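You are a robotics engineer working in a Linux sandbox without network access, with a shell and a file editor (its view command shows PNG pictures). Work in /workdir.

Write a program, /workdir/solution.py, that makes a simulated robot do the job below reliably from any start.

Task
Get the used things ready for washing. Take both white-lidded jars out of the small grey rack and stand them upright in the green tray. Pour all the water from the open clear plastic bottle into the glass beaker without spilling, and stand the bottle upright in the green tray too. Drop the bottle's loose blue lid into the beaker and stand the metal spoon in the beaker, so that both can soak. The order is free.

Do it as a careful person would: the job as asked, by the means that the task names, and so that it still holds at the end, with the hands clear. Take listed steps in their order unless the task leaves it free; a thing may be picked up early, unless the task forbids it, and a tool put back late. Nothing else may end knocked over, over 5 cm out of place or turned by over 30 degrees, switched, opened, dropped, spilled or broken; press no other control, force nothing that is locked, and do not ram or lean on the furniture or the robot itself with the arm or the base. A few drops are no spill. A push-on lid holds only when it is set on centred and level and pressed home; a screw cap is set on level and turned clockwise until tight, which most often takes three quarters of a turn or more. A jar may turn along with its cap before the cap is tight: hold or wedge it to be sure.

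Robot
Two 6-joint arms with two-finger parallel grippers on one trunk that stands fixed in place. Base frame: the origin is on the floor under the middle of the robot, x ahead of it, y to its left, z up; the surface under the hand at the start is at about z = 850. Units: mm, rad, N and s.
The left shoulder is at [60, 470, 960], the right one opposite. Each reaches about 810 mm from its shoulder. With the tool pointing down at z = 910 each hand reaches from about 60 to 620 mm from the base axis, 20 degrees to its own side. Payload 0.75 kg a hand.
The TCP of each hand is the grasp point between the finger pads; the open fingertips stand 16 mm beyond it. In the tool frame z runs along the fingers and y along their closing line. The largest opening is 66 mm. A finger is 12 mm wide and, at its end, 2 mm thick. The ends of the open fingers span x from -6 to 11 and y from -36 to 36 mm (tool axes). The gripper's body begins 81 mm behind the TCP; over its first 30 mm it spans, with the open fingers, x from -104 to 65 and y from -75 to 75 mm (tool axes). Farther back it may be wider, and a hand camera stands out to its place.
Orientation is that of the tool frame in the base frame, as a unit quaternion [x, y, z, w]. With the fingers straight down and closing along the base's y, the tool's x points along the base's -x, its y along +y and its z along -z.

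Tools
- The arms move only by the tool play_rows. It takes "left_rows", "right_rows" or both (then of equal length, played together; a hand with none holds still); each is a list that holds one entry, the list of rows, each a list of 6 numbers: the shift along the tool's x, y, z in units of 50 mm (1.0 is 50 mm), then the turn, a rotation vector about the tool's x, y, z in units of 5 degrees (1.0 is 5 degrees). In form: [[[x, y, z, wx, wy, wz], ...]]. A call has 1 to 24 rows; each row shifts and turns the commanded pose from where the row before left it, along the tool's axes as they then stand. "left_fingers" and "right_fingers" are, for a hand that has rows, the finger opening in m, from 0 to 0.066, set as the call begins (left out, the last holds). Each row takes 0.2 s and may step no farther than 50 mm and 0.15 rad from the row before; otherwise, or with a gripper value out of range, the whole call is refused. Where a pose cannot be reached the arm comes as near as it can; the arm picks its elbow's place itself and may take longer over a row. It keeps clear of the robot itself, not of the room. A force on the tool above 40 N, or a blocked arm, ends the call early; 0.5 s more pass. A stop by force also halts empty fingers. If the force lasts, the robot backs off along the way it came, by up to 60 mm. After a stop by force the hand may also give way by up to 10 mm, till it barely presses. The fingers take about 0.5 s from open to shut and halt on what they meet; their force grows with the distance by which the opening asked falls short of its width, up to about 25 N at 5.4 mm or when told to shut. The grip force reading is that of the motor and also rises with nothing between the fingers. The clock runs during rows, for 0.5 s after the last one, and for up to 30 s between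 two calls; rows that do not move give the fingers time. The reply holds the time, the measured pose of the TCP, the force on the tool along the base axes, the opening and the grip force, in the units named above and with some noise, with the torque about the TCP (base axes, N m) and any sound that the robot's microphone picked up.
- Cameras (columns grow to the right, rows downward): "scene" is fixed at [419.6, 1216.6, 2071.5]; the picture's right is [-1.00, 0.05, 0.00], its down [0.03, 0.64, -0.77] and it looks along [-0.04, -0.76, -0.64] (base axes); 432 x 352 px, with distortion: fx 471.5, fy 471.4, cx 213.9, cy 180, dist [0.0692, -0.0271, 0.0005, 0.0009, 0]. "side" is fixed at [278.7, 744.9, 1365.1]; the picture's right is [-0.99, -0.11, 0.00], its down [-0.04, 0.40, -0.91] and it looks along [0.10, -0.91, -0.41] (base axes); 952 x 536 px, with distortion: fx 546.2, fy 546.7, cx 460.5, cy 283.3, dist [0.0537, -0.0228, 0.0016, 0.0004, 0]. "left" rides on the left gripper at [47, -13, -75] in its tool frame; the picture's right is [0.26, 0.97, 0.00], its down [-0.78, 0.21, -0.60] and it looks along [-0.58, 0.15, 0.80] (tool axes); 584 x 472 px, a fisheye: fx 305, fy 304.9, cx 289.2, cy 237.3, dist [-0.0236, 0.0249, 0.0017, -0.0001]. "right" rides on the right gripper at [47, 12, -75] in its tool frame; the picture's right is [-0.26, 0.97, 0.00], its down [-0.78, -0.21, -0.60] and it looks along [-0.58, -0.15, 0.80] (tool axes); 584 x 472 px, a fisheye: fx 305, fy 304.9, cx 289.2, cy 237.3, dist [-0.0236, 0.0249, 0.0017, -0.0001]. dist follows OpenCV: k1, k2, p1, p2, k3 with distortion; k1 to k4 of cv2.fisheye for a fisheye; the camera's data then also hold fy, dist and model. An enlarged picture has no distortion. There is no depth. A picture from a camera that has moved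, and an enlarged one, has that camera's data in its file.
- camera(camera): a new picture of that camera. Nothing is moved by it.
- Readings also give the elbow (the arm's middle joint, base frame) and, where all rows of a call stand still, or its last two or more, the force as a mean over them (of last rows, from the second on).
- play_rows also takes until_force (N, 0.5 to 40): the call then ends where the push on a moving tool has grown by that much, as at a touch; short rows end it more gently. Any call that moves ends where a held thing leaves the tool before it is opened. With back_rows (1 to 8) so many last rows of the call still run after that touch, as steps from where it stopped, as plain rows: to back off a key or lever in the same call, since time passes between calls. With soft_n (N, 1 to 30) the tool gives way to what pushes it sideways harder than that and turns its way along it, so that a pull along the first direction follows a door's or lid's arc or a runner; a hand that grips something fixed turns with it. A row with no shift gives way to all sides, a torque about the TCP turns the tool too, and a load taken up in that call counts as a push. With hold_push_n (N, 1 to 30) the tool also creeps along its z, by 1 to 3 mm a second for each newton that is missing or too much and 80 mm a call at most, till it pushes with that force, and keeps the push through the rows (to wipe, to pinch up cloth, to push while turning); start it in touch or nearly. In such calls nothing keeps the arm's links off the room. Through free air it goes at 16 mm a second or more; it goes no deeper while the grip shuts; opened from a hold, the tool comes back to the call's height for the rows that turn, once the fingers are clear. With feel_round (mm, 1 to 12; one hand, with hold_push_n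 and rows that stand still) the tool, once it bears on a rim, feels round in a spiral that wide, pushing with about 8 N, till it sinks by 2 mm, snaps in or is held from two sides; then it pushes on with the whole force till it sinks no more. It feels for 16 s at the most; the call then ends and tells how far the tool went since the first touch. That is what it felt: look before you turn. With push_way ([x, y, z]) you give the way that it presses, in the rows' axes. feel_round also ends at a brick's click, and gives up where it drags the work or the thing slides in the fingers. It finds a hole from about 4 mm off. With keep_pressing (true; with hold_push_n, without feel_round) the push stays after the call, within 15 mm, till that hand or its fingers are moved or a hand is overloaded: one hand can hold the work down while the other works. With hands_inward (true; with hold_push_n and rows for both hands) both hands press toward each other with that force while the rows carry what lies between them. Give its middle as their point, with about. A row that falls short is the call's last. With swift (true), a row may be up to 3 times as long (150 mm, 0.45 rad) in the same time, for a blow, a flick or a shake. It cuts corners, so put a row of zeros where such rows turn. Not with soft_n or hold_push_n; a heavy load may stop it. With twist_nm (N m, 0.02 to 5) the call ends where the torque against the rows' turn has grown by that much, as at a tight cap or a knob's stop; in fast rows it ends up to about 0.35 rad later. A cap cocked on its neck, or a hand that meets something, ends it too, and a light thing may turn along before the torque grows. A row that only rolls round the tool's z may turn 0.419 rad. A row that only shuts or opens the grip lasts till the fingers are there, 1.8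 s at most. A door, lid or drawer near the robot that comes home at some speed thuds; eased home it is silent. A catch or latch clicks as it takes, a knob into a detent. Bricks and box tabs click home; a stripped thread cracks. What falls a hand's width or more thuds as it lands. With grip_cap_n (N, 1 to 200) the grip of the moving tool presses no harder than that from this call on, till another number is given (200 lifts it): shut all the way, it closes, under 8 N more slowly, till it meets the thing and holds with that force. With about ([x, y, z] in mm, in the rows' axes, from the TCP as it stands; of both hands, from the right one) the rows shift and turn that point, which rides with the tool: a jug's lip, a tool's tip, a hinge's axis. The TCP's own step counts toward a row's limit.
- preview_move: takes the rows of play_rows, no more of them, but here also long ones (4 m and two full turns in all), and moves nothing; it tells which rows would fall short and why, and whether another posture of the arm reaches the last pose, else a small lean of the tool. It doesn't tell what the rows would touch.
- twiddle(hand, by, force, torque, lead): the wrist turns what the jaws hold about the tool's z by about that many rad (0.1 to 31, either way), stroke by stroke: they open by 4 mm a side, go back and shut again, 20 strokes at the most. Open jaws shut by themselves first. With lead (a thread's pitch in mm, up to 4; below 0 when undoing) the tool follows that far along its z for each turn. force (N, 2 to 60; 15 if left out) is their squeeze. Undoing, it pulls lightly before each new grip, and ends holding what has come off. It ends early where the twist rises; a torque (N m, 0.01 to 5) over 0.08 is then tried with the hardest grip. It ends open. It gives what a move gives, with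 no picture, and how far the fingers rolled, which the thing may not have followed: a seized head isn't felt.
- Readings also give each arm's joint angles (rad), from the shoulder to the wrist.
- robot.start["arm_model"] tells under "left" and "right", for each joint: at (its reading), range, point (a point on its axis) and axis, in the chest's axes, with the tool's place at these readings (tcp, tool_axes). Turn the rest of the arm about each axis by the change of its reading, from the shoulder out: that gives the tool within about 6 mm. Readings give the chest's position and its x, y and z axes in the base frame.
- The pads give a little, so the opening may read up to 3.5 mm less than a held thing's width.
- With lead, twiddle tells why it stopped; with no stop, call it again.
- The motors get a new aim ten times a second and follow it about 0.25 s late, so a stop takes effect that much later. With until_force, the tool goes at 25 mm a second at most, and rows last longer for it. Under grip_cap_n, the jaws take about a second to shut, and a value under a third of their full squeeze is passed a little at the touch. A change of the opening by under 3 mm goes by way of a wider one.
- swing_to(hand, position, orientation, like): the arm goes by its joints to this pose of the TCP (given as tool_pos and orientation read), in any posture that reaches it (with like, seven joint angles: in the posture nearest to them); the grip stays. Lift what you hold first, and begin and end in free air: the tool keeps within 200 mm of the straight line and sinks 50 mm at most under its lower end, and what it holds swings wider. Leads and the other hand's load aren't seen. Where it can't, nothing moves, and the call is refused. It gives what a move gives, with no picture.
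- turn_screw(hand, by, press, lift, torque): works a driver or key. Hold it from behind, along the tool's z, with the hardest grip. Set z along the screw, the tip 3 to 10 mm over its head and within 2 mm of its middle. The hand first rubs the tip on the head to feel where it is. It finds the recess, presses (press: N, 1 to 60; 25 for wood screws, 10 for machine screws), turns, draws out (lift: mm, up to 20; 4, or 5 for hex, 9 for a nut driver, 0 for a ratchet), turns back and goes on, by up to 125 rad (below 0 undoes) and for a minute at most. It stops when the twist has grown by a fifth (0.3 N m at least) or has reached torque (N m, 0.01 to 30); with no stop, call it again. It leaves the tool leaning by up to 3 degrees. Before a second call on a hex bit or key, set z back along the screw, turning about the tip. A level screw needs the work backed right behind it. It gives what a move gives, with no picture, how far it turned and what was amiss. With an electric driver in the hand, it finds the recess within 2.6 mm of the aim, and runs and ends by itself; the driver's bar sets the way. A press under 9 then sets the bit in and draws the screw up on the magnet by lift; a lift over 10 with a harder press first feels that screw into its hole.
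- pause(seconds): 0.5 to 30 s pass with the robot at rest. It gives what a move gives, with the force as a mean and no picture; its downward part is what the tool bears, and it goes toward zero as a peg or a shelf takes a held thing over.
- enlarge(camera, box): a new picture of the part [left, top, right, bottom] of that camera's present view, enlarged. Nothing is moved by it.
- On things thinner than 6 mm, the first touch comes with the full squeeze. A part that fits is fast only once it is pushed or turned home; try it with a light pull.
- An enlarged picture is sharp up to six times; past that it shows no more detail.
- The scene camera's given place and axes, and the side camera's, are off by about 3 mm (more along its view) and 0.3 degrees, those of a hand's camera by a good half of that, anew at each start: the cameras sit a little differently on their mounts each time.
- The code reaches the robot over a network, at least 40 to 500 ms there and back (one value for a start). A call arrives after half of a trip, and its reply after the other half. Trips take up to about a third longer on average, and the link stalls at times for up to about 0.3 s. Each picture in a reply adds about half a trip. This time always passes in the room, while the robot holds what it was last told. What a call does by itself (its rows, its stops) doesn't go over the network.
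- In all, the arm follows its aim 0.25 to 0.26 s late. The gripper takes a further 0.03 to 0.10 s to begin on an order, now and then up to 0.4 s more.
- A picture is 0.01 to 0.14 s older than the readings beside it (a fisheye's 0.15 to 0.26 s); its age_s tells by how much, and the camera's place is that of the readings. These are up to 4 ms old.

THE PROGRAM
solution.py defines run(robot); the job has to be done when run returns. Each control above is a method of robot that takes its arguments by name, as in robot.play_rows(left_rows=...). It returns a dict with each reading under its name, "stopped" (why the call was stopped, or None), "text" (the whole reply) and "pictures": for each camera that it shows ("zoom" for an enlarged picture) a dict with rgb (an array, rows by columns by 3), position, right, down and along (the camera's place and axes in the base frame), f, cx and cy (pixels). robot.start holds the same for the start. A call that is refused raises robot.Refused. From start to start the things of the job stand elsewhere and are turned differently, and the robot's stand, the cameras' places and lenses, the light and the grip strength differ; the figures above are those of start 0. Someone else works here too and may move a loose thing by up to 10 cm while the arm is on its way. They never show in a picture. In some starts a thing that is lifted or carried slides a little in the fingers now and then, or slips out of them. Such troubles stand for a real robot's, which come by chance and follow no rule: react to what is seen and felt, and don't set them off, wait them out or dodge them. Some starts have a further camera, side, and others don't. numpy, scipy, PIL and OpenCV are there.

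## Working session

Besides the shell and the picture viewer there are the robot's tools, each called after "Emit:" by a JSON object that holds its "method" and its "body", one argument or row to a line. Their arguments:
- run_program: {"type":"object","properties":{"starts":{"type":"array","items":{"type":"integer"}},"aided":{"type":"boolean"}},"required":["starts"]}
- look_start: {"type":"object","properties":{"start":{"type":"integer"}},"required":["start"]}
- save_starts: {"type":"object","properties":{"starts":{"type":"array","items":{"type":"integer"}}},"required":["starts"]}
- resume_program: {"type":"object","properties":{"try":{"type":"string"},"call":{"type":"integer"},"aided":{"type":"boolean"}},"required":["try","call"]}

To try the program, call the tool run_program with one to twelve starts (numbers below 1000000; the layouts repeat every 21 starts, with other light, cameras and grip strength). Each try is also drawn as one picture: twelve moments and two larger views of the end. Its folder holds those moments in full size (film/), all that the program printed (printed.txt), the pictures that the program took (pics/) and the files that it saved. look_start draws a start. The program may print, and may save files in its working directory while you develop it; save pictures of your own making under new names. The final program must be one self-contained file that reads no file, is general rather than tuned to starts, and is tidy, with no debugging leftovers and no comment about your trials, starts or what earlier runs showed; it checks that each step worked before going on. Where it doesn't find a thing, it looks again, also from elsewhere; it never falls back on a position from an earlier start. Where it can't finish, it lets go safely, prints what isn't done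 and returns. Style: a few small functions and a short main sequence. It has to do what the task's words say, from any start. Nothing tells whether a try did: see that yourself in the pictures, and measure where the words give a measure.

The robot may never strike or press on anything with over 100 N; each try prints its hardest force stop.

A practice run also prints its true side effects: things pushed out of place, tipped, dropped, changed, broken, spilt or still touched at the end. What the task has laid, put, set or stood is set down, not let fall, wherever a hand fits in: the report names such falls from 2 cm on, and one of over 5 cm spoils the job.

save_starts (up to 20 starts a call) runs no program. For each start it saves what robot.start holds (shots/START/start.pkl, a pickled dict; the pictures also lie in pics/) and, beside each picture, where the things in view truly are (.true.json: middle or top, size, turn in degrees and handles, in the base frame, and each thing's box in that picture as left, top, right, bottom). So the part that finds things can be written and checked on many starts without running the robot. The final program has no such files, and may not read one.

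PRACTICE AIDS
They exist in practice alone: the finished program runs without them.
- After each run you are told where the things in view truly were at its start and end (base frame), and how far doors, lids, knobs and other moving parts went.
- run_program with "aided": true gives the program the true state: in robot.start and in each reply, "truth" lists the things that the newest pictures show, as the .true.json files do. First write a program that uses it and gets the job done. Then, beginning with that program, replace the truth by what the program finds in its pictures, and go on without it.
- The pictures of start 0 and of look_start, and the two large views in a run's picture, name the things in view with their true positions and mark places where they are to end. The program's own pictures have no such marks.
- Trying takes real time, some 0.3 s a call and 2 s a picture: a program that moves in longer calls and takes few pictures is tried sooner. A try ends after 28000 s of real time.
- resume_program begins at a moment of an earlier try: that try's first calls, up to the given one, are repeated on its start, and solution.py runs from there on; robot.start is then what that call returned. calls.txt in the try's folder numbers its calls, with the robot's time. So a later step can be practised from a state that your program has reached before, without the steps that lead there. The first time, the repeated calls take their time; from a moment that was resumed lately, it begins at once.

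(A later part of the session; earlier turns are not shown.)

View /workdir/dev/o1.png

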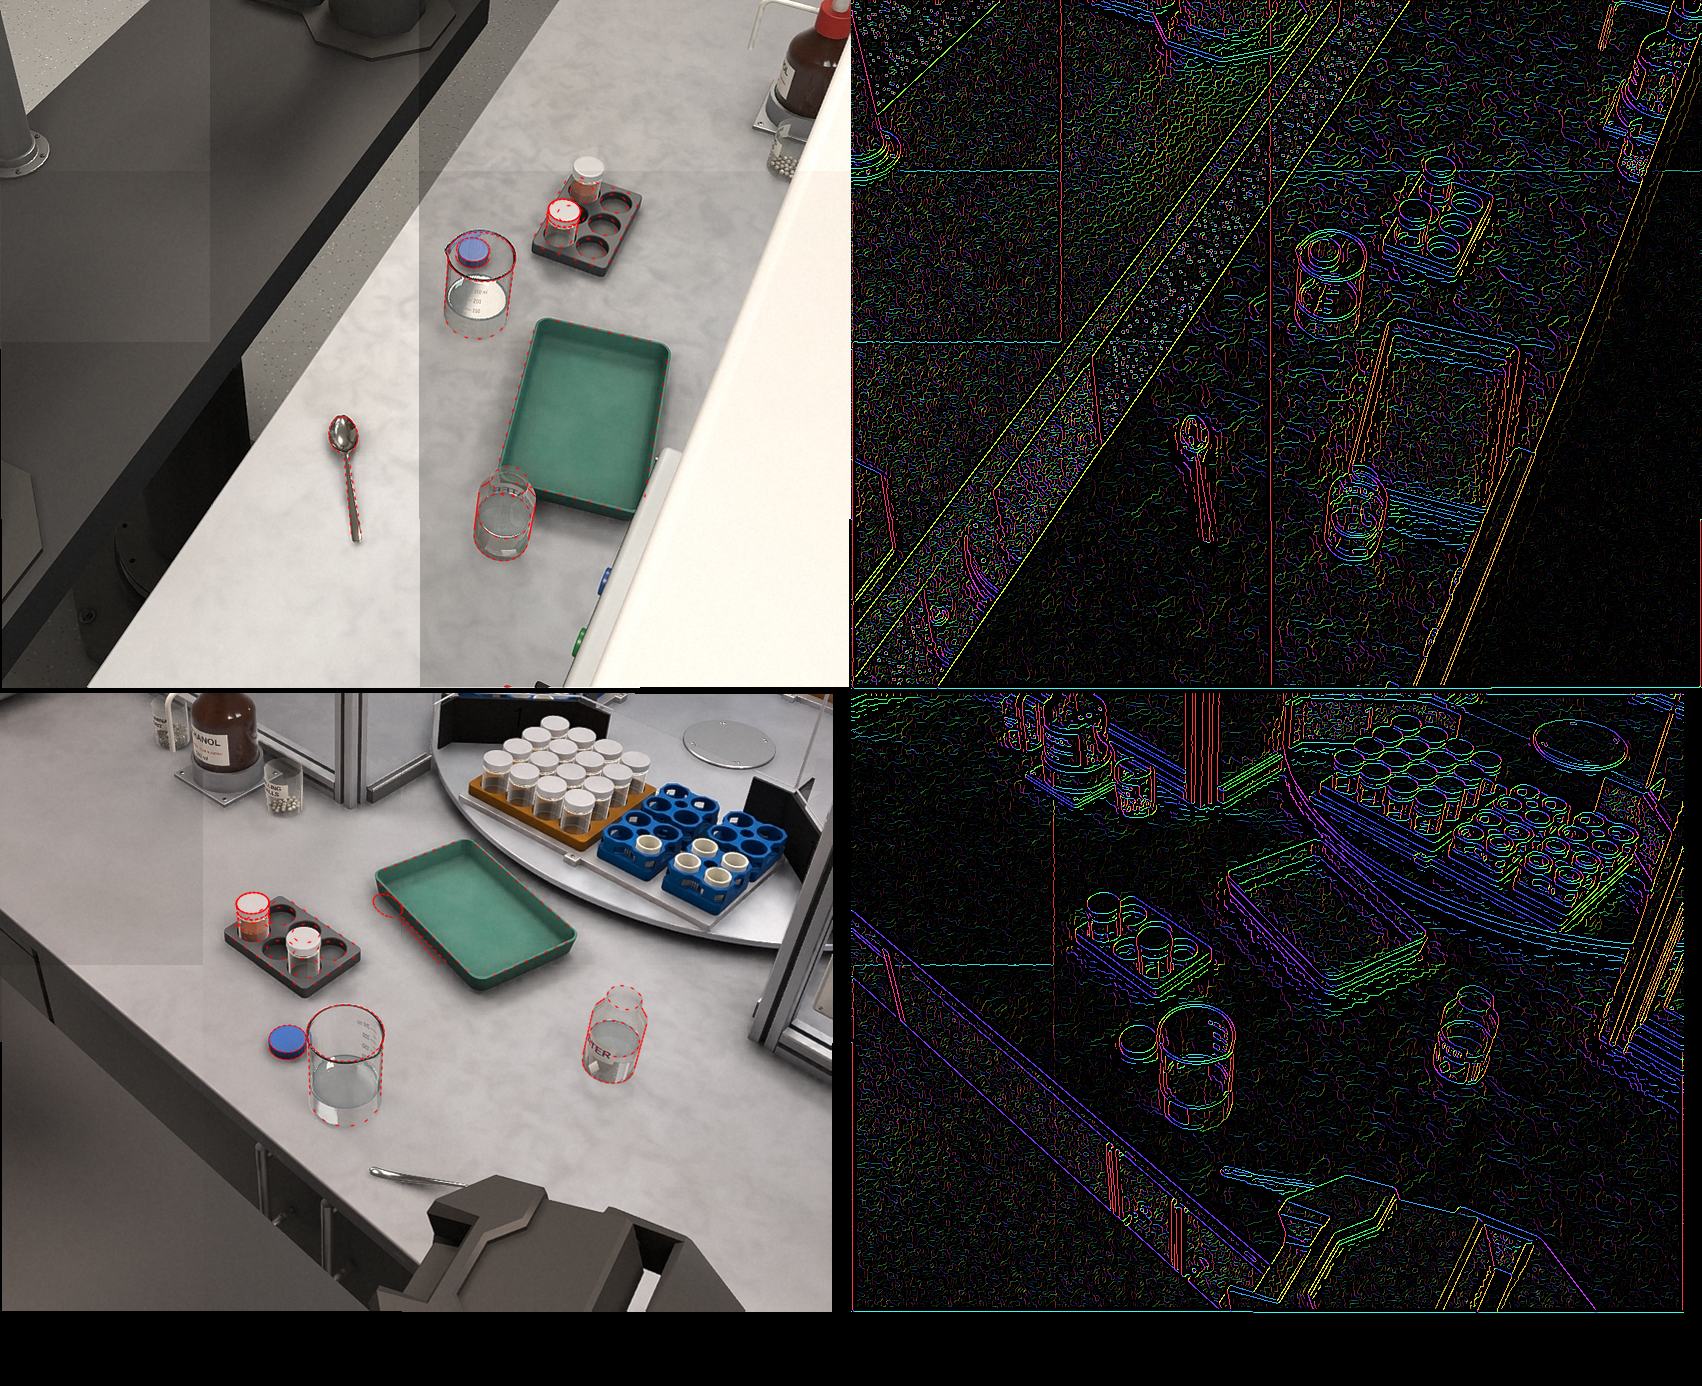

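```bash
cd /workdir; ls -la . dev runs; wc -l dev/*.py; cat dev/p1_geo.py dev/p2_view.py
```

```text
.:
total 44
drwxr-xr-x  7 agent agent  4096 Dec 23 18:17 .
drwxr-xr-x 22 root  root   4096 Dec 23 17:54 ..
drwxr-xr-x  2 agent agent  4096 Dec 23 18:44 dev
drwxr-xr-x  2 agent agent  4096 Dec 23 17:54 pics
drwxr-xr-x  8 agent agent  4096 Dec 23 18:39 runs
drwxr-xr-x 42 agent agent  4096 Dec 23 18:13 shots
-rw-r--r--  1 agent agent 13421 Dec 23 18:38 solution.py
drwxr-xr-x  3 agent agent  4096 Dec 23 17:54 start0

dev:
total 55896
drwxr-xr-x 2 agent agent     4096 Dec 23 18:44 .
drwxr-xr-x 7 agent agent     4096 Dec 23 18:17 ..
-rw-r--r-- 1 agent agent     1133 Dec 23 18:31 arm0.py
-rw-r--r-- 1 agent agent     2545 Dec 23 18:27 b0.txt
-rw-r--r-- 1 agent agent     2725 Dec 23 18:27 b5.txt
-rw-r--r-- 1 agent agent     5891 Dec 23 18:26 ba.py
-rw-r--r-- 1 agent agent 23631743 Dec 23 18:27 ba0.pkl
-rw-r--r-- 1 agent agent  3105110 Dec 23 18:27 ba0.png
-rw-r--r-- 1 agent agent 19162618 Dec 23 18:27 ba5.pkl
-rw-r--r-- 1 agent agent  3365270 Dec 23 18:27 ba5.png
-rw-r--r-- 1 agent agent     2720 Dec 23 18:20 calib_body.py
-rw-r--r-- 1 agent agent     2155 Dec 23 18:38 collect.py
-rw-r--r-- 1 agent agent     2220 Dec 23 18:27 errfit.py
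-rw-r--r-- 1 agent agent     3937 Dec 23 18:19 geo.py
-rw-r--r-- 1 agent agent       71 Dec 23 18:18 kin.py
-rw-r--r-- 1 agent agent  3296602 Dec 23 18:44 o1.png
-rw-r--r-- 1 agent agent  2049869 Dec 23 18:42 o2.png
-rw-r--r-- 1 agent agent  2512754 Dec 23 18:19 out.png
-rw-r--r-- 1 agent agent     2451 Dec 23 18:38 p1_geo.py
-rw-r--r-- 1 agent agent     5128 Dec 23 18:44 p2_view.py
-rw-r--r-- 1 agent agent     4573 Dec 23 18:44 p3_things.py
-rw-r--r-- 1 agent agent     6607 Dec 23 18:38 p4_arm.py
-rw-r--r-- 1 agent agent     1663 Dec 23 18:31 shape_body.py
-rw-r--r-- 1 agent agent     1669 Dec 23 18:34 shapes.py
-rw-r--r-- 1 agent agent      767 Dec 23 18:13 sheet.py
-rw-r--r-- 1 agent agent      411 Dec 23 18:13 truth.py
-rw-r--r-- 1 agent agent     1855 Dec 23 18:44 tv.py

runs:
total 32
drwxr-xr-x 8 agent agent 4096 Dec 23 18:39 .
drwxr-xr-x 7 agent agent 4096 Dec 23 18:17 ..
drwxr-xr-x 4 agent agent 4096 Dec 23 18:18 003_start0
drwxr-xr-x 4 agent agent 4096 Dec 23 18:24 004_start0
drwxr-xr-x 4 agent agent 4096 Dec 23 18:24 004_start5
drwxr-xr-x 4 agent agent 4096 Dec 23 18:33 005_start13
drwxr-xr-x 4 agent agent 4096 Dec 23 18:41 006_start1
drwxr-xr-x 4 agent agent 4096 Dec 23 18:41 006_start4
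   20 dev/arm0.py
  102 dev/ba.py
   40 dev/calib_body.py
   34 dev/collect.py
   34 dev/errfit.py
   70 dev/geo.py
    2 dev/kin.py
   84 dev/p1_geo.py
   98 dev/p2_view.py
   80 dev/p3_things.py
  133 dev/p4_arm.py
   25 dev/shape_body.py
   26 dev/shapes.py
   19 dev/sheet.py
    9 dev/truth.py
   25 dev/tv.py
  801 total
"""Get the used things ready for washing.

The things are found by matching their outlines in the pictures. Each arm is calibrated against
them with its hand camera, and every grasp, pour and set-down is chosen from many candidates by
reach and clearance. Units: mm and rad, in the base frame; poses are 4 x 4 matrices.
"""
import cv2
import numpy as np
from scipy.optimize import least_squares
from scipy.spatial.transform import Rotation

X, Y, Z = np.eye(3)
DEG = np.pi / 180
BENCH = 850.0
WORK_AREA = np.array([[235.0, -520.0], [690.0, 380.0]])


class Failed(Exception):
    """A step did not work."""


# ---------------------------------------------------------------------------------- geometry

def shift(offset):
    offset = np.asarray(offset, float)
    pose = np.broadcast_to(np.eye(4), offset.shape[:-1] + (4, 4)).copy()
    pose[..., :3, 3] = offset
    return pose


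def turn(axis, angle=1.0):
    vector = np.asarray(angle, float)[..., None] * axis
    pose = shift(np.zeros_like(vector))
    matrices = Rotation.from_rotvec(np.nan_to_num(vector).reshape(-1, 3)).as_matrix()
    pose[..., :3, :3] = matrices.reshape(vector.shape + (3,))
    return pose


def inverse(pose):
    return np.linalg.inv(pose)


def origin(pose):
    return pose[..., :3, 3]


def rotation_vector(pose):
    return Rotation.from_matrix(pose[..., :3, :3]).as_rotvec()


def placed(pose, points):
    """The points (n x 3) of a body that has this pose."""
    return points @ np.swapaxes(pose[..., :3, :3], -1, -2) + origin(pose)[..., None, :]


def length(vectors):
    return np.linalg.norm(vectors, axis=-1)


def bearing(vectors):
    return np.arctan2(vectors[..., 1], vectors[..., 0])


def wrap(angle):
    return (angle + np.pi) % (2 * np.pi) - np.pi


def grid(*ranges):
    """All combinations of the values, one in a row."""
    return np.stack(np.meshgrid(*ranges, indexing="ij"), -1).reshape(-1, len(ranges)).astype(float)


def attitude(heading, pitch, roll=0.0):
    """The hand points along the heading and down by the pitch; at roll 0 its camera is below."""
    return turn(Z, heading) @ turn(Y, np.pi / 2 + pitch) @ turn(Z, roll)


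def straight(start, end, count=12):
    """Poses on the straight way from start to end."""
    part = np.linspace(0, 1, count)
    spin = turn(rotation_vector(end @ inverse(start)), part) @ shift(-origin(start)) @ start
    return shift(origin(start) + np.outer(part, origin(end) - origin(start))) @ spin


# ---------------------------------------------------------------------------------- pictures

def camera_frame(camera):
    frame = shift(camera["position"])
    frame[:3, :3] = np.array([camera["right"], camera["down"], camera["along"]]).T
    return frame


def to_pixels(camera, points):
    """Where points, given in the camera's own frame, lie in its picture."""
    flat, depth = points[..., :2], points[..., 2]
    radius = np.hypot(flat[..., 0], flat[..., 1]) + 1e-6
    fisheye = camera.get("model") == "fisheye"
    spread = np.arctan2(radius, depth) if fisheye else radius / np.maximum(depth, 1e-3)
    if "dist" in camera:
        k = camera["dist"]
        spread = spread * np.polyval([*(k[3::-1] if fisheye else k[1::-1]), 1], spread * spread)
    return flat * (camera["f"] * spread / radius)[..., None] + [camera["cx"], camera["cy"]]


def sample(image, pixels):
    """The image's values at the pixels (m x n x 2), zero outside."""
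    return cv2.remap(image, np.clip(pixels, -9, 9999).astype(np.float32), None, cv2.INTER_LINEAR)


def layers(rgb):
    """Colour, thin edges (cosine and sine of twice their direction) and a layer of ones."""
    smooth = np.log(cv2.GaussianBlur(rgb.astype(np.float32), (0, 0), 1.0) + 40)
    slope = cv2.Sobel(smooth, -1, 1, 0) + 1j * cv2.Sobel(smooth, -1, 0, 1)
    doubled = (slope ** 2).sum(2)
    energy = np.abs(doubled) + 1e-9
    across = np.sqrt(doubled / energy)
    across, here = np.dstack([across.real, across.imag]), np.dstack(np.indices(energy.shape)[::-1])
    crest = (energy >= sample(energy, here + across)) & (energy > sample(energy, here - across))
    grain = np.percentile(energy[(smooth.mean(2) >= np.median(smooth.mean(2))) & (rgb.min(2) < 250)], 40)
    edges = crest * doubled / (energy + max(12 * grain, 0.004))
    return np.dstack([rgb, edges.real, edges.imag, np.ones(energy.shape)]).astype(np.float32)


class View:
    """A picture, the pose of its camera, and the edges in it."""

    def __init__(self, camera, stack):
        self.camera, self.frame = camera, camera_frame(camera)
        self.colour, self.edges, self.clear = (np.ascontiguousarray(part) for part in np.dsplit(stack, [3, 5]))

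    def pixels(self, points):
        return to_pixels(self.camera, placed(inverse(self.frame), points))

    def grain(self, point):
        """The size of a pixel at the point."""
        return length(point - origin(self.frame)) / self.camera["f"]

    def match(self, kind, poses, blur):
        """How well the outline of such a thing fits the edges at each pose, from 0 to 1."""
        sigma = max(blur / self.grain(origin(poses).mean(0)), 0.9)
        edges = cv2.GaussianBlur(self.edges, (0, 0), sigma) * (2.5 * sigma)
        points, ahead = kind.outline
        scores = []
        for part in np.array_split(inverse(self.frame) @ poses, len(poses) // 4000 + 1):
            pixels = to_pixels(self.camera, placed(part, points))
            along = (to_pixels(self.camera, placed(part, ahead)) - pixels) @ [1, 1j]
            fit = -(sample(edges, pixels) @ [1, 1j] * along.conj() / (along + 1e-9)).real
            clear = sample(self.clear, pixels)
            score = (np.clip(fit, -0.5, 1) * clear).mean(1) / np.maximum(clear.mean(1), 0.75)
            if kind.tint:
                pixels = to_pixels(self.camera, placed(part, kind.skin))
                clear = sample(self.clear, pixels)
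                tinted = (kind.tint(*np.moveaxis(sample(self.colour, pixels), -1, 0)) * clear).sum(1)
                score *= np.minimum(tinted / (0.6 * clear.sum(1) + 0.5), 1)
            scores.append(score)
        return np.concatenate(scores)


def scene_view(robot, points, detail):
    """The part of the scene camera's view that holds the points, put together from enlargements."""
    camera = robot.start["pictures"]["scene"]
    size = np.array(camera["rgb"].shape[1::-1])
    zoom = np.clip(length(points.mean(0) - camera["position"]) / camera["f"] / detail, 1, 6)
    pixels = to_pixels(camera, placed(inverse(camera_frame(camera)), points))
    tile = np.round(size / zoom)
    low = np.clip(pixels.min(0) - 4, 0, size - tile)
    high = np.clip(pixels.max(0) + 4 - tile, low, size - tile)
    counts = np.ceil((high - low) / (0.92 * tile)).astype(int) + 1
    corners = grid(*[np.linspace(*span) for span in zip(low, high, counts)]).round()
    parts = [robot.enlarge(camera="scene", box=[int(v) for v in (*corner, *(corner + tile))])["pictures"]["zoom"]
             for corner in corners]
    scales = np.array([parts[0]["f"] / part["f"] for part in parts])
    centres = np.array([[part["cx"], part["cy"]] for part in parts]) * scales[:, None]
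    places = centres.max(0) - centres
    width, height = (places.max(0) + size).astype(int)
    stack = np.zeros((height, width, 6), np.float32)
    for part, scale, (left, top) in zip(parts, scales, places):
        moved = cv2.warpAffine(layers(part["rgb"]), np.array([[scale, 0, left], [0, scale, top]]), (width, height))
        stack = np.where(moved[..., 5:] > 0.99, moved, stack)
    return View(dict(parts[0], cx=centres[:, 0].max(), cy=centres[:, 1].max()), stack)
```

```bash
cd /workdir; cat dev/p3_things.py dev/p4_arm.py
```

```text
# ------------------------------------------------------------------------------------ things

def strokes(*lines):
    """Points every few millimetres on the lines, and points just ahead of them."""
    lines = [np.array(line, float) for line in lines]
    points = np.vstack([(line[1:] + line[:-1]) / 2 for line in lines])
    steps = np.vstack([np.diff(line, axis=0) for line in lines])
    return points, points + 0.3 * steps / length(steps)[:, None]


def ring(radius, height, count, span=360, centre=(0, 0), squash=1.0):
    """A level arc; x points to the camera, so that a half ring is the near one."""
    angles = np.linspace(-span / 2, span / 2, count + 1) * DEG
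    return np.c_[centre[0] + radius * np.cos(angles), centre[1] + squash * radius * np.sin(angles),
                 np.full(count + 1, height)]


def sides(start, end, count):
    """A line and its mirror image."""
    line = np.linspace(start, end, count + 1)
    return line, line * [1, -1, 1]


def border(long, wide, height, count, corner):
    """The straight parts of a rounded rectangle."""
    return (*sides((corner - long, wide, height), (long - corner, wide, height), count * 3 // 2),
            *(np.linspace((x, corner - wide, height), (x, wide - corner, height), count + 1) for x in (-long, long)))


class Kind:
    """What a thing looks like and how much room it takes. Its origin is the middle of its foot."""

    def __init__(self, size, lines, headings=0, skin=None, tint=None, enough=0.4):
        self.size = np.array(size, float)      # half length, half width, height
        self.outline = strokes(*lines)
        self.headings = headings               # through how many degrees it looks different
        self.skin, self.tint = skin, tint      # points on it, and a test of their colour
        self.enough = enough                   # the match at which it counts as seen
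        self.middle = self.outline[0].mean(0)


BOTTLE = Kind((25.5, 25.5, 94), [ring(25, 1.5, 12, 170), ring(24, 38, 16), ring(16.3, 94, 10),
                                 *sides((0, 25.3, 4), (0, 25.3, 68), 12), *sides((-3, 24, 73), (-3, 17, 84), 3)])
BEAKER = Kind((36, 36, 95), [ring(34.7, 94, 36), ring(33.5, 1, 6, 150), *sides((0, 33.7, 4), (0, 33.7, 88), 9)])
JAR = Kind((18.3, 18.3, 52), [ring(17.7, 51.5, 24), ring(18, 43, 8, 160), *sides((0, 16.7, 18), (0, 17.2, 50), 4)],
           skin=ring(10, 52, 5), tint=lambda r, g, b: (r > 0.72 * g) & (r > 0.7 * b) & (g > 110))
LID = Kind((19, 19, 11), [ring(18.6, 10.6, 20), ring(19, 0.5, 10, 170)],
           skin=ring(11, 11, 5), tint=lambda r, g, b: (b > 1.3 * r) & (b > 1.15 * g))
SPOON = Kind((70, 15, 14), [ring(22, 7, 18, 320, (48, 0), 0.65), *sides((-68, 4.5, 11), (22, 2.2, 10), 10)], 360)
TRAY = Kind((105, 70, 25), border(104, 69, 24.5, 8, 14), 180,
            skin=grid((-80, -40, 0, 40, 80), (-45, 0, 45), [20]), tint=lambda r, g, b: (g > 1.2 * r) & (g > b))
RACK = Kind((64, 44, 16), [*border(64, 44, 16, 4, 6), *(ring(17.5, 16, 6, 360, c) for c in grid((-40, 0, 40), (-19, 19)))], 180,
            skin=grid((-58, -20, 20, 58), (-38, 0, 38), [16]), tint=lambda r, g, b: r + g + b < 390)


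def search(view, kind, guess, reach, depth=0.0, swivel=np.pi):
    """The pose within reach of the guess where such a thing fits best, and how well it fits.

    It is looked for at the guess's height or, with a depth, that far along the line of sight too.
    """
    step = np.clip(reach.max() / 6, 2.0, 5.0 if kind.headings else 3.0)
    sight = placed(guess, kind.middle[None])[0] - origin(view.frame)
    sight = attitude(bearing(sight), -np.arcsin(sight[2] / length(sight)))[:3, :3].T
    axes = np.c_[sight * [[1], [1], [3]] if depth else np.eye(3)[:2], np.zeros(3 if depth else 2)]
    spans = [*reach, depth / 3][:len(axes)]
    if kind.headings:
        axes = np.vstack([axes, [0, 0, 0, 1.6 / kind.size[0]]])
        spans.append(min(swivel, kind.headings * DEG / 2) / axes[-1, 3])
    seeds = np.r_[origin(guess), bearing(guess[:3, 0])] + grid(
        *[np.linspace(-span, span, int(2 * span / step) // 2 * 2 + 3) for span in spans]) @ axes
    for keep in (150, 40, 10, 3, 1):
        facing = seeds[:, 3] if kind.headings else bearing(origin(view.frame) - seeds[:, :3])
        poses = shift(seeds[:, :3]) @ turn(Z, facing)
        scores = view.match(kind, poses, max(0.6 * step, 0.6))
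        best = np.argsort(-scores)[:keep]
        step /= 2
        seeds = np.unique((seeds[best, None] + step * grid(*[(-1, 0, 1)] * len(axes)) @ axes).reshape(-1, 4).round(4), axis=0)
    return poses[best[0]], scores[best[0]]


# -------------------------------------------------------------------------------------- arms

UPPER_ARM, FOREARM, TOOL = np.array([59.6, 0.0, 300.0]), 300.0, 199.8
# Spread of an arm's errors: joint zeros, sag, tilt and shift of its foot, place of its camera.
ERROR_SPREAD = np.r_[DEG * np.array([1.5, 1.2, 1.2, 4, 1.5, 3, 0.6, 0.6, 1.2, 1.2]), 8, 8, 6, 1.5, 1.5, 2]
# By how much a joint's aim has to lead it against friction, going down and going up.
FRICTION = np.array([[-0.003, -0.030, -0.011, -0.005, -0.008, -0.005],
                     [0.003, 0.009, 0.007, 0.005, 0.003, 0.007]])


class Arm:
    """One arm. Joint angles are those that its motors read, poses are where the hand truly is."""

    def __init__(self, robot, name):
        model = robot.start["arm_model"][name]
        self.robot, self.name = robot, name
        self.shoulder = np.add(model["point"][1], robot.start["chest position"])
        self.mirror = np.sign(model["axis"][0][2])
        self.limits = np.delete(model["range"], 2, 0).T
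        self.errors = np.zeros(len(ERROR_SPREAD))
        self.extra_friction = np.zeros((2, 6))
        self.read(robot.start)
        self.aim = self.joints

    def read(self, reply):
        self.joints = np.delete(reply[f"{self.name}_joint angles"], 2)
        self.width = reply[f"{self.name}_width"]

    def links(self, q):
        """Poses of the elbow and of the tool for an arm without errors."""
        m = self.mirror
        elbow = (shift(self.shoulder) @ turn(Z, m * q[..., 0]) @ turn(Y, q[..., 1])
                 @ shift(UPPER_ARM) @ turn(Y, q[..., 2]))
        wrist = turn(Z, m * q[..., 3]) @ turn(Y, q[..., 4]) @ turn(Z, m * q[..., 5])
        return elbow, elbow @ shift(FOREARM * Z) @ wrist @ shift(TOOL * Z)

    @staticmethod
    def load(q):
        """Gravity's torque on the shoulder and on the elbow, about 1 at a usual reach."""
        lean = q[..., 1] + q[..., 2]
        elbow = np.sin(lean) + 0.23 * np.sin(lean + q[..., 4] * np.cos(q[..., 3]))
        return np.stack([0.86 * np.sin(q[..., 1] + 0.2) + 0.6 * elbow, elbow], -1)

    def offsets(self, q, errors):
        sag = np.zeros(np.shape(q))
        sag[..., 1:3] = self.load(q) * errors[6:8]
        return errors[:6] + sag

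    def foot(self, errors):
        return shift(self.shoulder + errors[10:13]) @ turn(np.r_[errors[8:10], 0]) @ shift(-self.shoulder)

    def pose(self, q=None, errors=None):
        q = self.joints if q is None else q
        errors = self.errors if errors is None else errors
        return self.foot(errors) @ self.links(q + self.offsets(q, errors))[1]

    def camera_pose(self, q, mount, errors):
        return self.pose(q, errors) @ shift(errors[13:16]) @ mount

    def solve(self, pose, flip):
        """Joint angles for the pose, with the wrist bent down (flip 1) or up (-1); NaN if too far."""
        pose = inverse(self.foot(self.errors)) @ pose
        wrist = origin(pose) - TOOL * pose[..., :3, 2] - self.shoulder
        upper, crank = length(UPPER_ARM), np.arctan2(UPPER_ARM[0], UPPER_ARM[2])
        cosine = (length(wrist) ** 2 - upper ** 2 - FOREARM ** 2) / (2 * upper * FOREARM)
        bend = np.arccos(np.where(np.abs(cosine) < 1, cosine, np.nan))
        lean = (np.arctan2(length(wrist[..., :2]), wrist[..., 2])
                - np.arctan2(FOREARM * np.sin(bend), upper + FOREARM * np.cos(bend)))
        rest = turn(Y, -lean - bend) @ turn(Z, -bearing(wrist)) @ pose
        q = np.stack([self.mirror * bearing(wrist), lean - crank, bend + crank,
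                      self.mirror * np.arctan2(flip * rest[..., 1, 2], flip * rest[..., 0, 2]),
                      flip * np.arccos(np.clip(rest[..., 2, 2], -1, 1)),
                      self.mirror * np.arctan2(flip * rest[..., 2, 1], -flip * rest[..., 2, 0])], -1)
        return wrap(q - self.offsets(q, self.errors))

    def friction(self, q):
        lead = FRICTION.copy()
        lead[0, 1] *= max(self.load(q)[0], 0.3)
        return lead + self.extra_friction

    def timed(self, path, speed):
        """One set of joint angles for each row, starting and ending softly."""
        tools = self.links(path)[1]
        steps = inverse(tools[:-1]) @ tools[1:]
        rows = np.max([length(origin(steps)) / 32, length(rotation_vector(steps)) / 0.1,
                       np.abs(np.diff(path, axis=0)).max(1) / 0.14], 0) / speed
        rows = np.r_[0, np.cumsum(rows)]
        count = int(rows[-1]) + 3
        pace = np.cumsum(np.minimum(np.minimum(np.arange(count), np.arange(count)[::-1]) + 1, 3))
        return np.stack([np.interp(pace / pace[-1] * rows[-1], rows, joint) for joint in path.T], -1)

    def play(self, aims, **options):
        """Command the joint angles row by row; returns why the robot stopped, if it did."""
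        for first in range(0, len(aims), 24):
            part = aims[first:first + 24]
            tools = self.links(np.vstack([self.aim, part]))[1]
            steps = inverse(tools[:-1]) @ tools[1:]
            rows = np.hstack([origin(steps) / 50, rotation_vector(steps) / (5 * DEG)])
            reply = self.robot.play_rows(**{f"{self.name}_rows": [rows.tolist()]}, **options)
            self.read(reply)
            self.aim = self.joints if reply["stopped"] else part[-1]
            if reply["stopped"]:
                return reply["stopped"]
        return None

    def follow(self, path, speed=1.0, **options):
        """Go through the joint angles, with each joint's aim leading it by its friction."""
        start, way = self.joints, np.zeros(6, int)
        lead, last, aims = self.aim - start, start, []
        wanted = lead.copy()
        path = self.timed(np.vstack([start, path]), speed)
        for q in np.vstack([path, path[-1]]):
            moving = np.abs(q - last) > 0.002
            way = np.where(moving, np.sign(q - last), way)
            last = np.where(moving, q, last)
            down, up = self.friction(q)
            wanted = np.where(way > 0, up, np.where(way < 0, down, wanted))
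            lead = lead + np.clip(wanted - lead, -0.015, 0.015)
            aims.append(q + lead)
        stopped = self.play(np.array(aims), **options)
        if not stopped:
            miss = np.clip(path[-1] - self.joints, -0.01, 0.01)
            self.extra_friction += 0.7 * miss * [way < 0, way > 0]
        return stopped

    def settle(self, q, tolerance=1.5, tries=3):
        """Correct what friction has left of the way to the joint angles."""
        for _ in range(tries):
            if length(origin(self.pose(q) - self.pose())) < tolerance:
                break
            self.follow(q[None])
```

```bash
cd /workdir; cat dev/collect.py dev/tv.py dev/truth.py dev/sheet.py; cat dev/errfit.py
```

```text
import pickle
def run(robot):
    tr={t['name']:t for t in robot.start['truth']}
    A={h:Arm(robot,h) for h in ('left','right')}; out={'looks':[]}
    def go(a,T,tag=''):
        q=a.solve(T,1)
        if np.isnan(q).any() or (q<a.limits[0]).any() or (q>a.limits[1]).any(): print('no ik',tag); return False
        s=a.follow(np.linspace(a.joints,q,20)); e=[(origin(a.pose())-origin(T)).round(1).tolist()]; dq=((a.joints-q)*1000).round()
        if tag:
            for _ in range(3):
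                if length(origin(a.pose())-origin(T))<1.5: break
                a.follow(q[None]); e.append((origin(a.pose())-origin(T)).round(1).tolist())
        print(a.name[0],tag,s,dq.astype(int).tolist(),e); return True
    def at(a,p,pitch,back=0):
        p=np.array(p,float); return shift(p)@attitude(bearing(p-a.shoulder),pitch*DEG)@shift(-back*Z)
    park={h:at(a,[110,720*np.sign(a.shoulder[1]),1100],90) for h,a in A.items()}
    for h,a in A.items(): go(a,park[h])
    out['scene']=scene_picture(robot,grid(*WORK_AREA.T,[BENCH,BENCH+100]),1.0)
    out['truth']=robot.camera(camera='scene')['truth']
    c=lambda n:np.array(tr[n].get('centre',tr[n].get('top')))
    for n in out['truth']: tr.setdefault(n['name'],n)
    def look(a,T,tag):
        if go(a,T,tag):
            r=robot.camera(camera=a.name); out['looks'].append(dict(h=a.name,tag=tag,q=a.joints,cam=r['pictures'][a.name],truth=r['truth']))
            for n in r['truth']: tr[n['name']]=n
    a=A['left']; j=np.r_[c('water bottle lid')[:2]+[81,100],BENCH]
    look(a,at(a,j+[-30,-20,0],85,270),'s1'); look(a,at(a,j+[60,-60,0],55,300),'s2')
    look(a,at(a,j+[0,-40,43],55,90),'jar'); go(a,at(a,j+[-60,0,250],80))
    look(a,at(a,c('water bottle lid'),85,110),'lid'); go(a,at(a,j+[-60,0,250],80)); go(a,park['left'])
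    a=A['right']; m=(c('rinse water bottle')+c('lab beaker')+c('powder spoon'))/3; m[2]=BENCH; m[0]=min(m[0],430)
    look(a,at(a,m,80,270),'s1'); look(a,at(a,m+[40,60,0],55,300),'s2')
    look(a,at(a,c('powder spoon'),75,110),'spoon'); go(a,at(a,m+[-50,0,250],75))
    look(a,at(a,c('rinse water bottle')+[0,0,55],38,110),'bottle')
    pickle.dump(out,open('log.pkl','wb'))
import sys,time,pickle; from truth import *; from sheet import sheet
exec(''.join(open(f'/workdir/dev/{n}.py').read() for n in ['p1_geo','p2_view','p3_things','p4_arm']))
np.set_printoptions(suppress=True,linewidth=200,precision=1)
KN={'rinse water bottle':BOTTLE,'lab beaker':BEAKER,'jar tray':TRAY,'slurry jar':JAR,'sample jar':JAR,'water bottle lid':LID,'powder spoon':SPOON,'rack':RACK}
def tposes(s):
    T=truth(s if s<40 else s%21); T['rack']=dict(centre=np.array(T['sample jar']['centre'])+[19,40,0],yaw=90); out={}
    for n,k in KN.items():
        t=T[n]; c=np.array(t.get('centre',t.get('top')),float); a=t['yaw']*DEG; c[2]=BENCH+(4 if k is JAR else 0)
        if k is BEAKER: c[:2]-=2*np.array([np.cos(a),np.sin(a)])
        out[n]=shift(c)@turn(Z,a)
    return out
def paint(im,view,kind,pose,col,k=1):
    for a,b in zip(*[view.pixels(placed(pose,p)) for p in kind.outline]):
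        d=(b-a)/(length(b-a)+1e-9)*1.5; cv2.line(im,tuple(((a-d+.5)*k*16-8).astype(int).clip(-99999,99999).tolist()),tuple(((a+d+.5)*k*16-8).astype(int).clip(-99999,99999).tolist()),col,1,cv2.LINE_AA,4)
def edgeim(v):
    e=v.edges@[1,1j]; return cv2.cvtColor(np.dstack([(np.angle(e)%(2*np.pi))*90/np.pi,np.full(e.shape,200),np.abs(e).clip(0,1)*255]).astype(np.uint8),cv2.COLOR_HSV2RGB)
if __name__=='__main__':
    ims=[]
    for s in (1,4):
        O=pickle.load(open(f'../runs/006_start{s}/log.pkl','rb')); v=View(O['scene'],layers(O['scene']['rgb'])); T=tposes(s); im=O['scene']['rgb'].copy()
        for n,k in KN.items():
            t=time.time(); P,sc=search(v,k,shift([*WORK_AREA.mean(0),origin(T[n])[2]]),np.diff(WORK_AREA,axis=0)[0]/2)
            print(s,n,'%.2f'%sc,origin(P)-origin(T[n]),'%.0f'%(wrap(bearing(P[:3,0])-bearing(T[n][:3,0]))/DEG),'%.1fs'%(time.time()-t)); paint(im,v,k,P,(255,0,0))
        ims+=[im,edgeim(v)]
    sheet(ims,2,'o1.png')
import json,glob,pickle,numpy as np
NAMES=['rinse water bottle','lab beaker','jar tray','slurry jar','sample jar','water bottle lid','powder spoon']
def truth(s):
    d={}
    for f in glob.glob(f'/workdir/shots/{s}/pics/*.true.json'):
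        for t in json.load(open(f))['things']:
            d.setdefault(t['name'],t)
    return d
def start(s): return pickle.load(open(f'/workdir/shots/{s}/start.pkl','rb'))
import sys,cv2,numpy as np
from truth import *
def sheet(imgs,cols,path,size=None):
    out=[]
    for im in imgs:
        if size: im=cv2.resize(im,size,interpolation=cv2.INTER_AREA)
        out.append(im)
    h=max(i.shape[0] for i in out); w=max(i.shape[1] for i in out)
    rows=(len(out)+cols-1)//cols
    S=np.zeros((rows*h,cols*w,3),np.uint8)
    for k,i in enumerate(out):
        S[k//cols*h:k//cols*h+i.shape[0],k%cols*w:k%cols*w+i.shape[1]]=i
    cv2.imwrite(path,S[:,:,::-1])
if __name__=='__main__':
    cam=sys.argv[1]; ss=[int(a) for a in sys.argv[3:]]
    ims=[]
    for s in ss:
        im=start(s)['pictures'][cam]['rgb'].copy(); cv2.putText(im,str(s),(5,20),0,0.7,(255,0,0),2); ims.append(im)
    sheet(ims,int(sys.argv[2]),'/workdir/dev/out.png')
from geo import *; import pickle
np.set_printoptions(suppress=True,linewidth=200,precision=1)
def frames(h,q):
    s=-SIDE[h]; A=Rz(s*q[0]); S=np.array([60,470*SIDE[h],960.]); U=A@Ry(q[1])
    E=S+U@[59.6,0,300]; B=A@Ry(q[1]+q[2]); W=E+B@[0,0,300.]; C=B@Rz(s*q[3]); D=C@Ry(q[4]); R=D@Rz(s*q[5])
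    return [(S,np.eye(3)),(S,A),(E,U),(W,B),(W,C),(W,D),(W+R[:,2]*199.8,R)]
def tw(o,ax,t): return np.r_[np.cross(ax,t-o)/57.3,ax]
def basis(h,q,kind):
    F=frames(h,q); t=F[-1][0]; C=[]
    J=[tw(F[0][0],F[1][1][:,2],t),tw(F[1][0],F[1][1][:,1],t),tw(F[2][0],F[2][1][:,1],t),tw(F[3][0],F[3][1][:,2],t),tw(F[4][0],F[4][1][:,1],t),tw(F[5][0],F[5][1][:,2],t)]
    if 'j' in kind: C+=[j*3 for j in J]
    if 'J' in kind: C+=[np.r_[0,0,0,j[3:]]*3 for j in J]
    if 'P' in kind: C+=[np.r_[j[:3],0,0,0]*1 for j in J]
    if 't' in kind: C+=[np.r_[F[-1][1][:,i],0,0,0]*2 for i in range(3)]+[np.r_[0,0,0,F[-1][1][:,i]]*.2 for i in range(3)]
    if 'b' in kind: C+=[np.r_[np.eye(3)[i],0,0,0]*20 for i in range(3)]
    if 'B' in kind: C+=[tw(F[0][0],np.eye(3)[i],t)*1 for i in range(3)]
    if 'g' in kind: C+=[J[1]*np.hypot(*(t-F[0][0])[:2])/400, J[2]*np.hypot(*(t-F[2][0])[:2])/400]
    if 's' in kind: C+=[j*3*np.sin(a) for j,a in zip(J,q)]+[j*3*np.cos(a) for j,a in zip(J,q)]
    if 'f' in kind:
        for o,R in F[:-1]: C+=[np.r_[R[:,i],0,0,0]*5 for i in range(3)]+[tw(o,R[:,i],t)*1 for i in range(3)]
    return np.array(C).T
W=np.array([1,1,1,4,4,4.])/1.2
if __name__=='__main__':
  for s in [0,5]:
    L=pickle.load(open(f'ba{s}.pkl','rb'))
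    for h in SIDE:
        E=[e for e in L if e['h']==h and np.abs(e['err'][:3]).max()<20]
        y=np.array([e['err'] for e in E])
        print(s,h)
        for kind in ['jt','jtb','jtbB','jtbg','jtbs','jtbf','JPt','JPtb']:
            A=np.array([basis(h,q6(e['r'],h),kind) for e in E]); Aw=(A*W[:,None]).reshape(-1,A.shape[2]); yw=(y*W).ravel()
            x=np.linalg.solve(Aw.T@Aw+np.eye(Aw.shape[1]),Aw.T@yw); r=y-A@x
            print('  ',kind,'rms pos %.1f rot %.2f'%(np.sqrt((r[:,:3]**2).mean()),np.sqrt((r[:,3:]**2).mean())),(x[:6]*3),x[6:15] if kind in('jtb','JPt') else '')
        print(np.array([np.linalg.solve(basis(h,q6(e['r'],h),'j')/3,e['err']) for e in E]).T)
```

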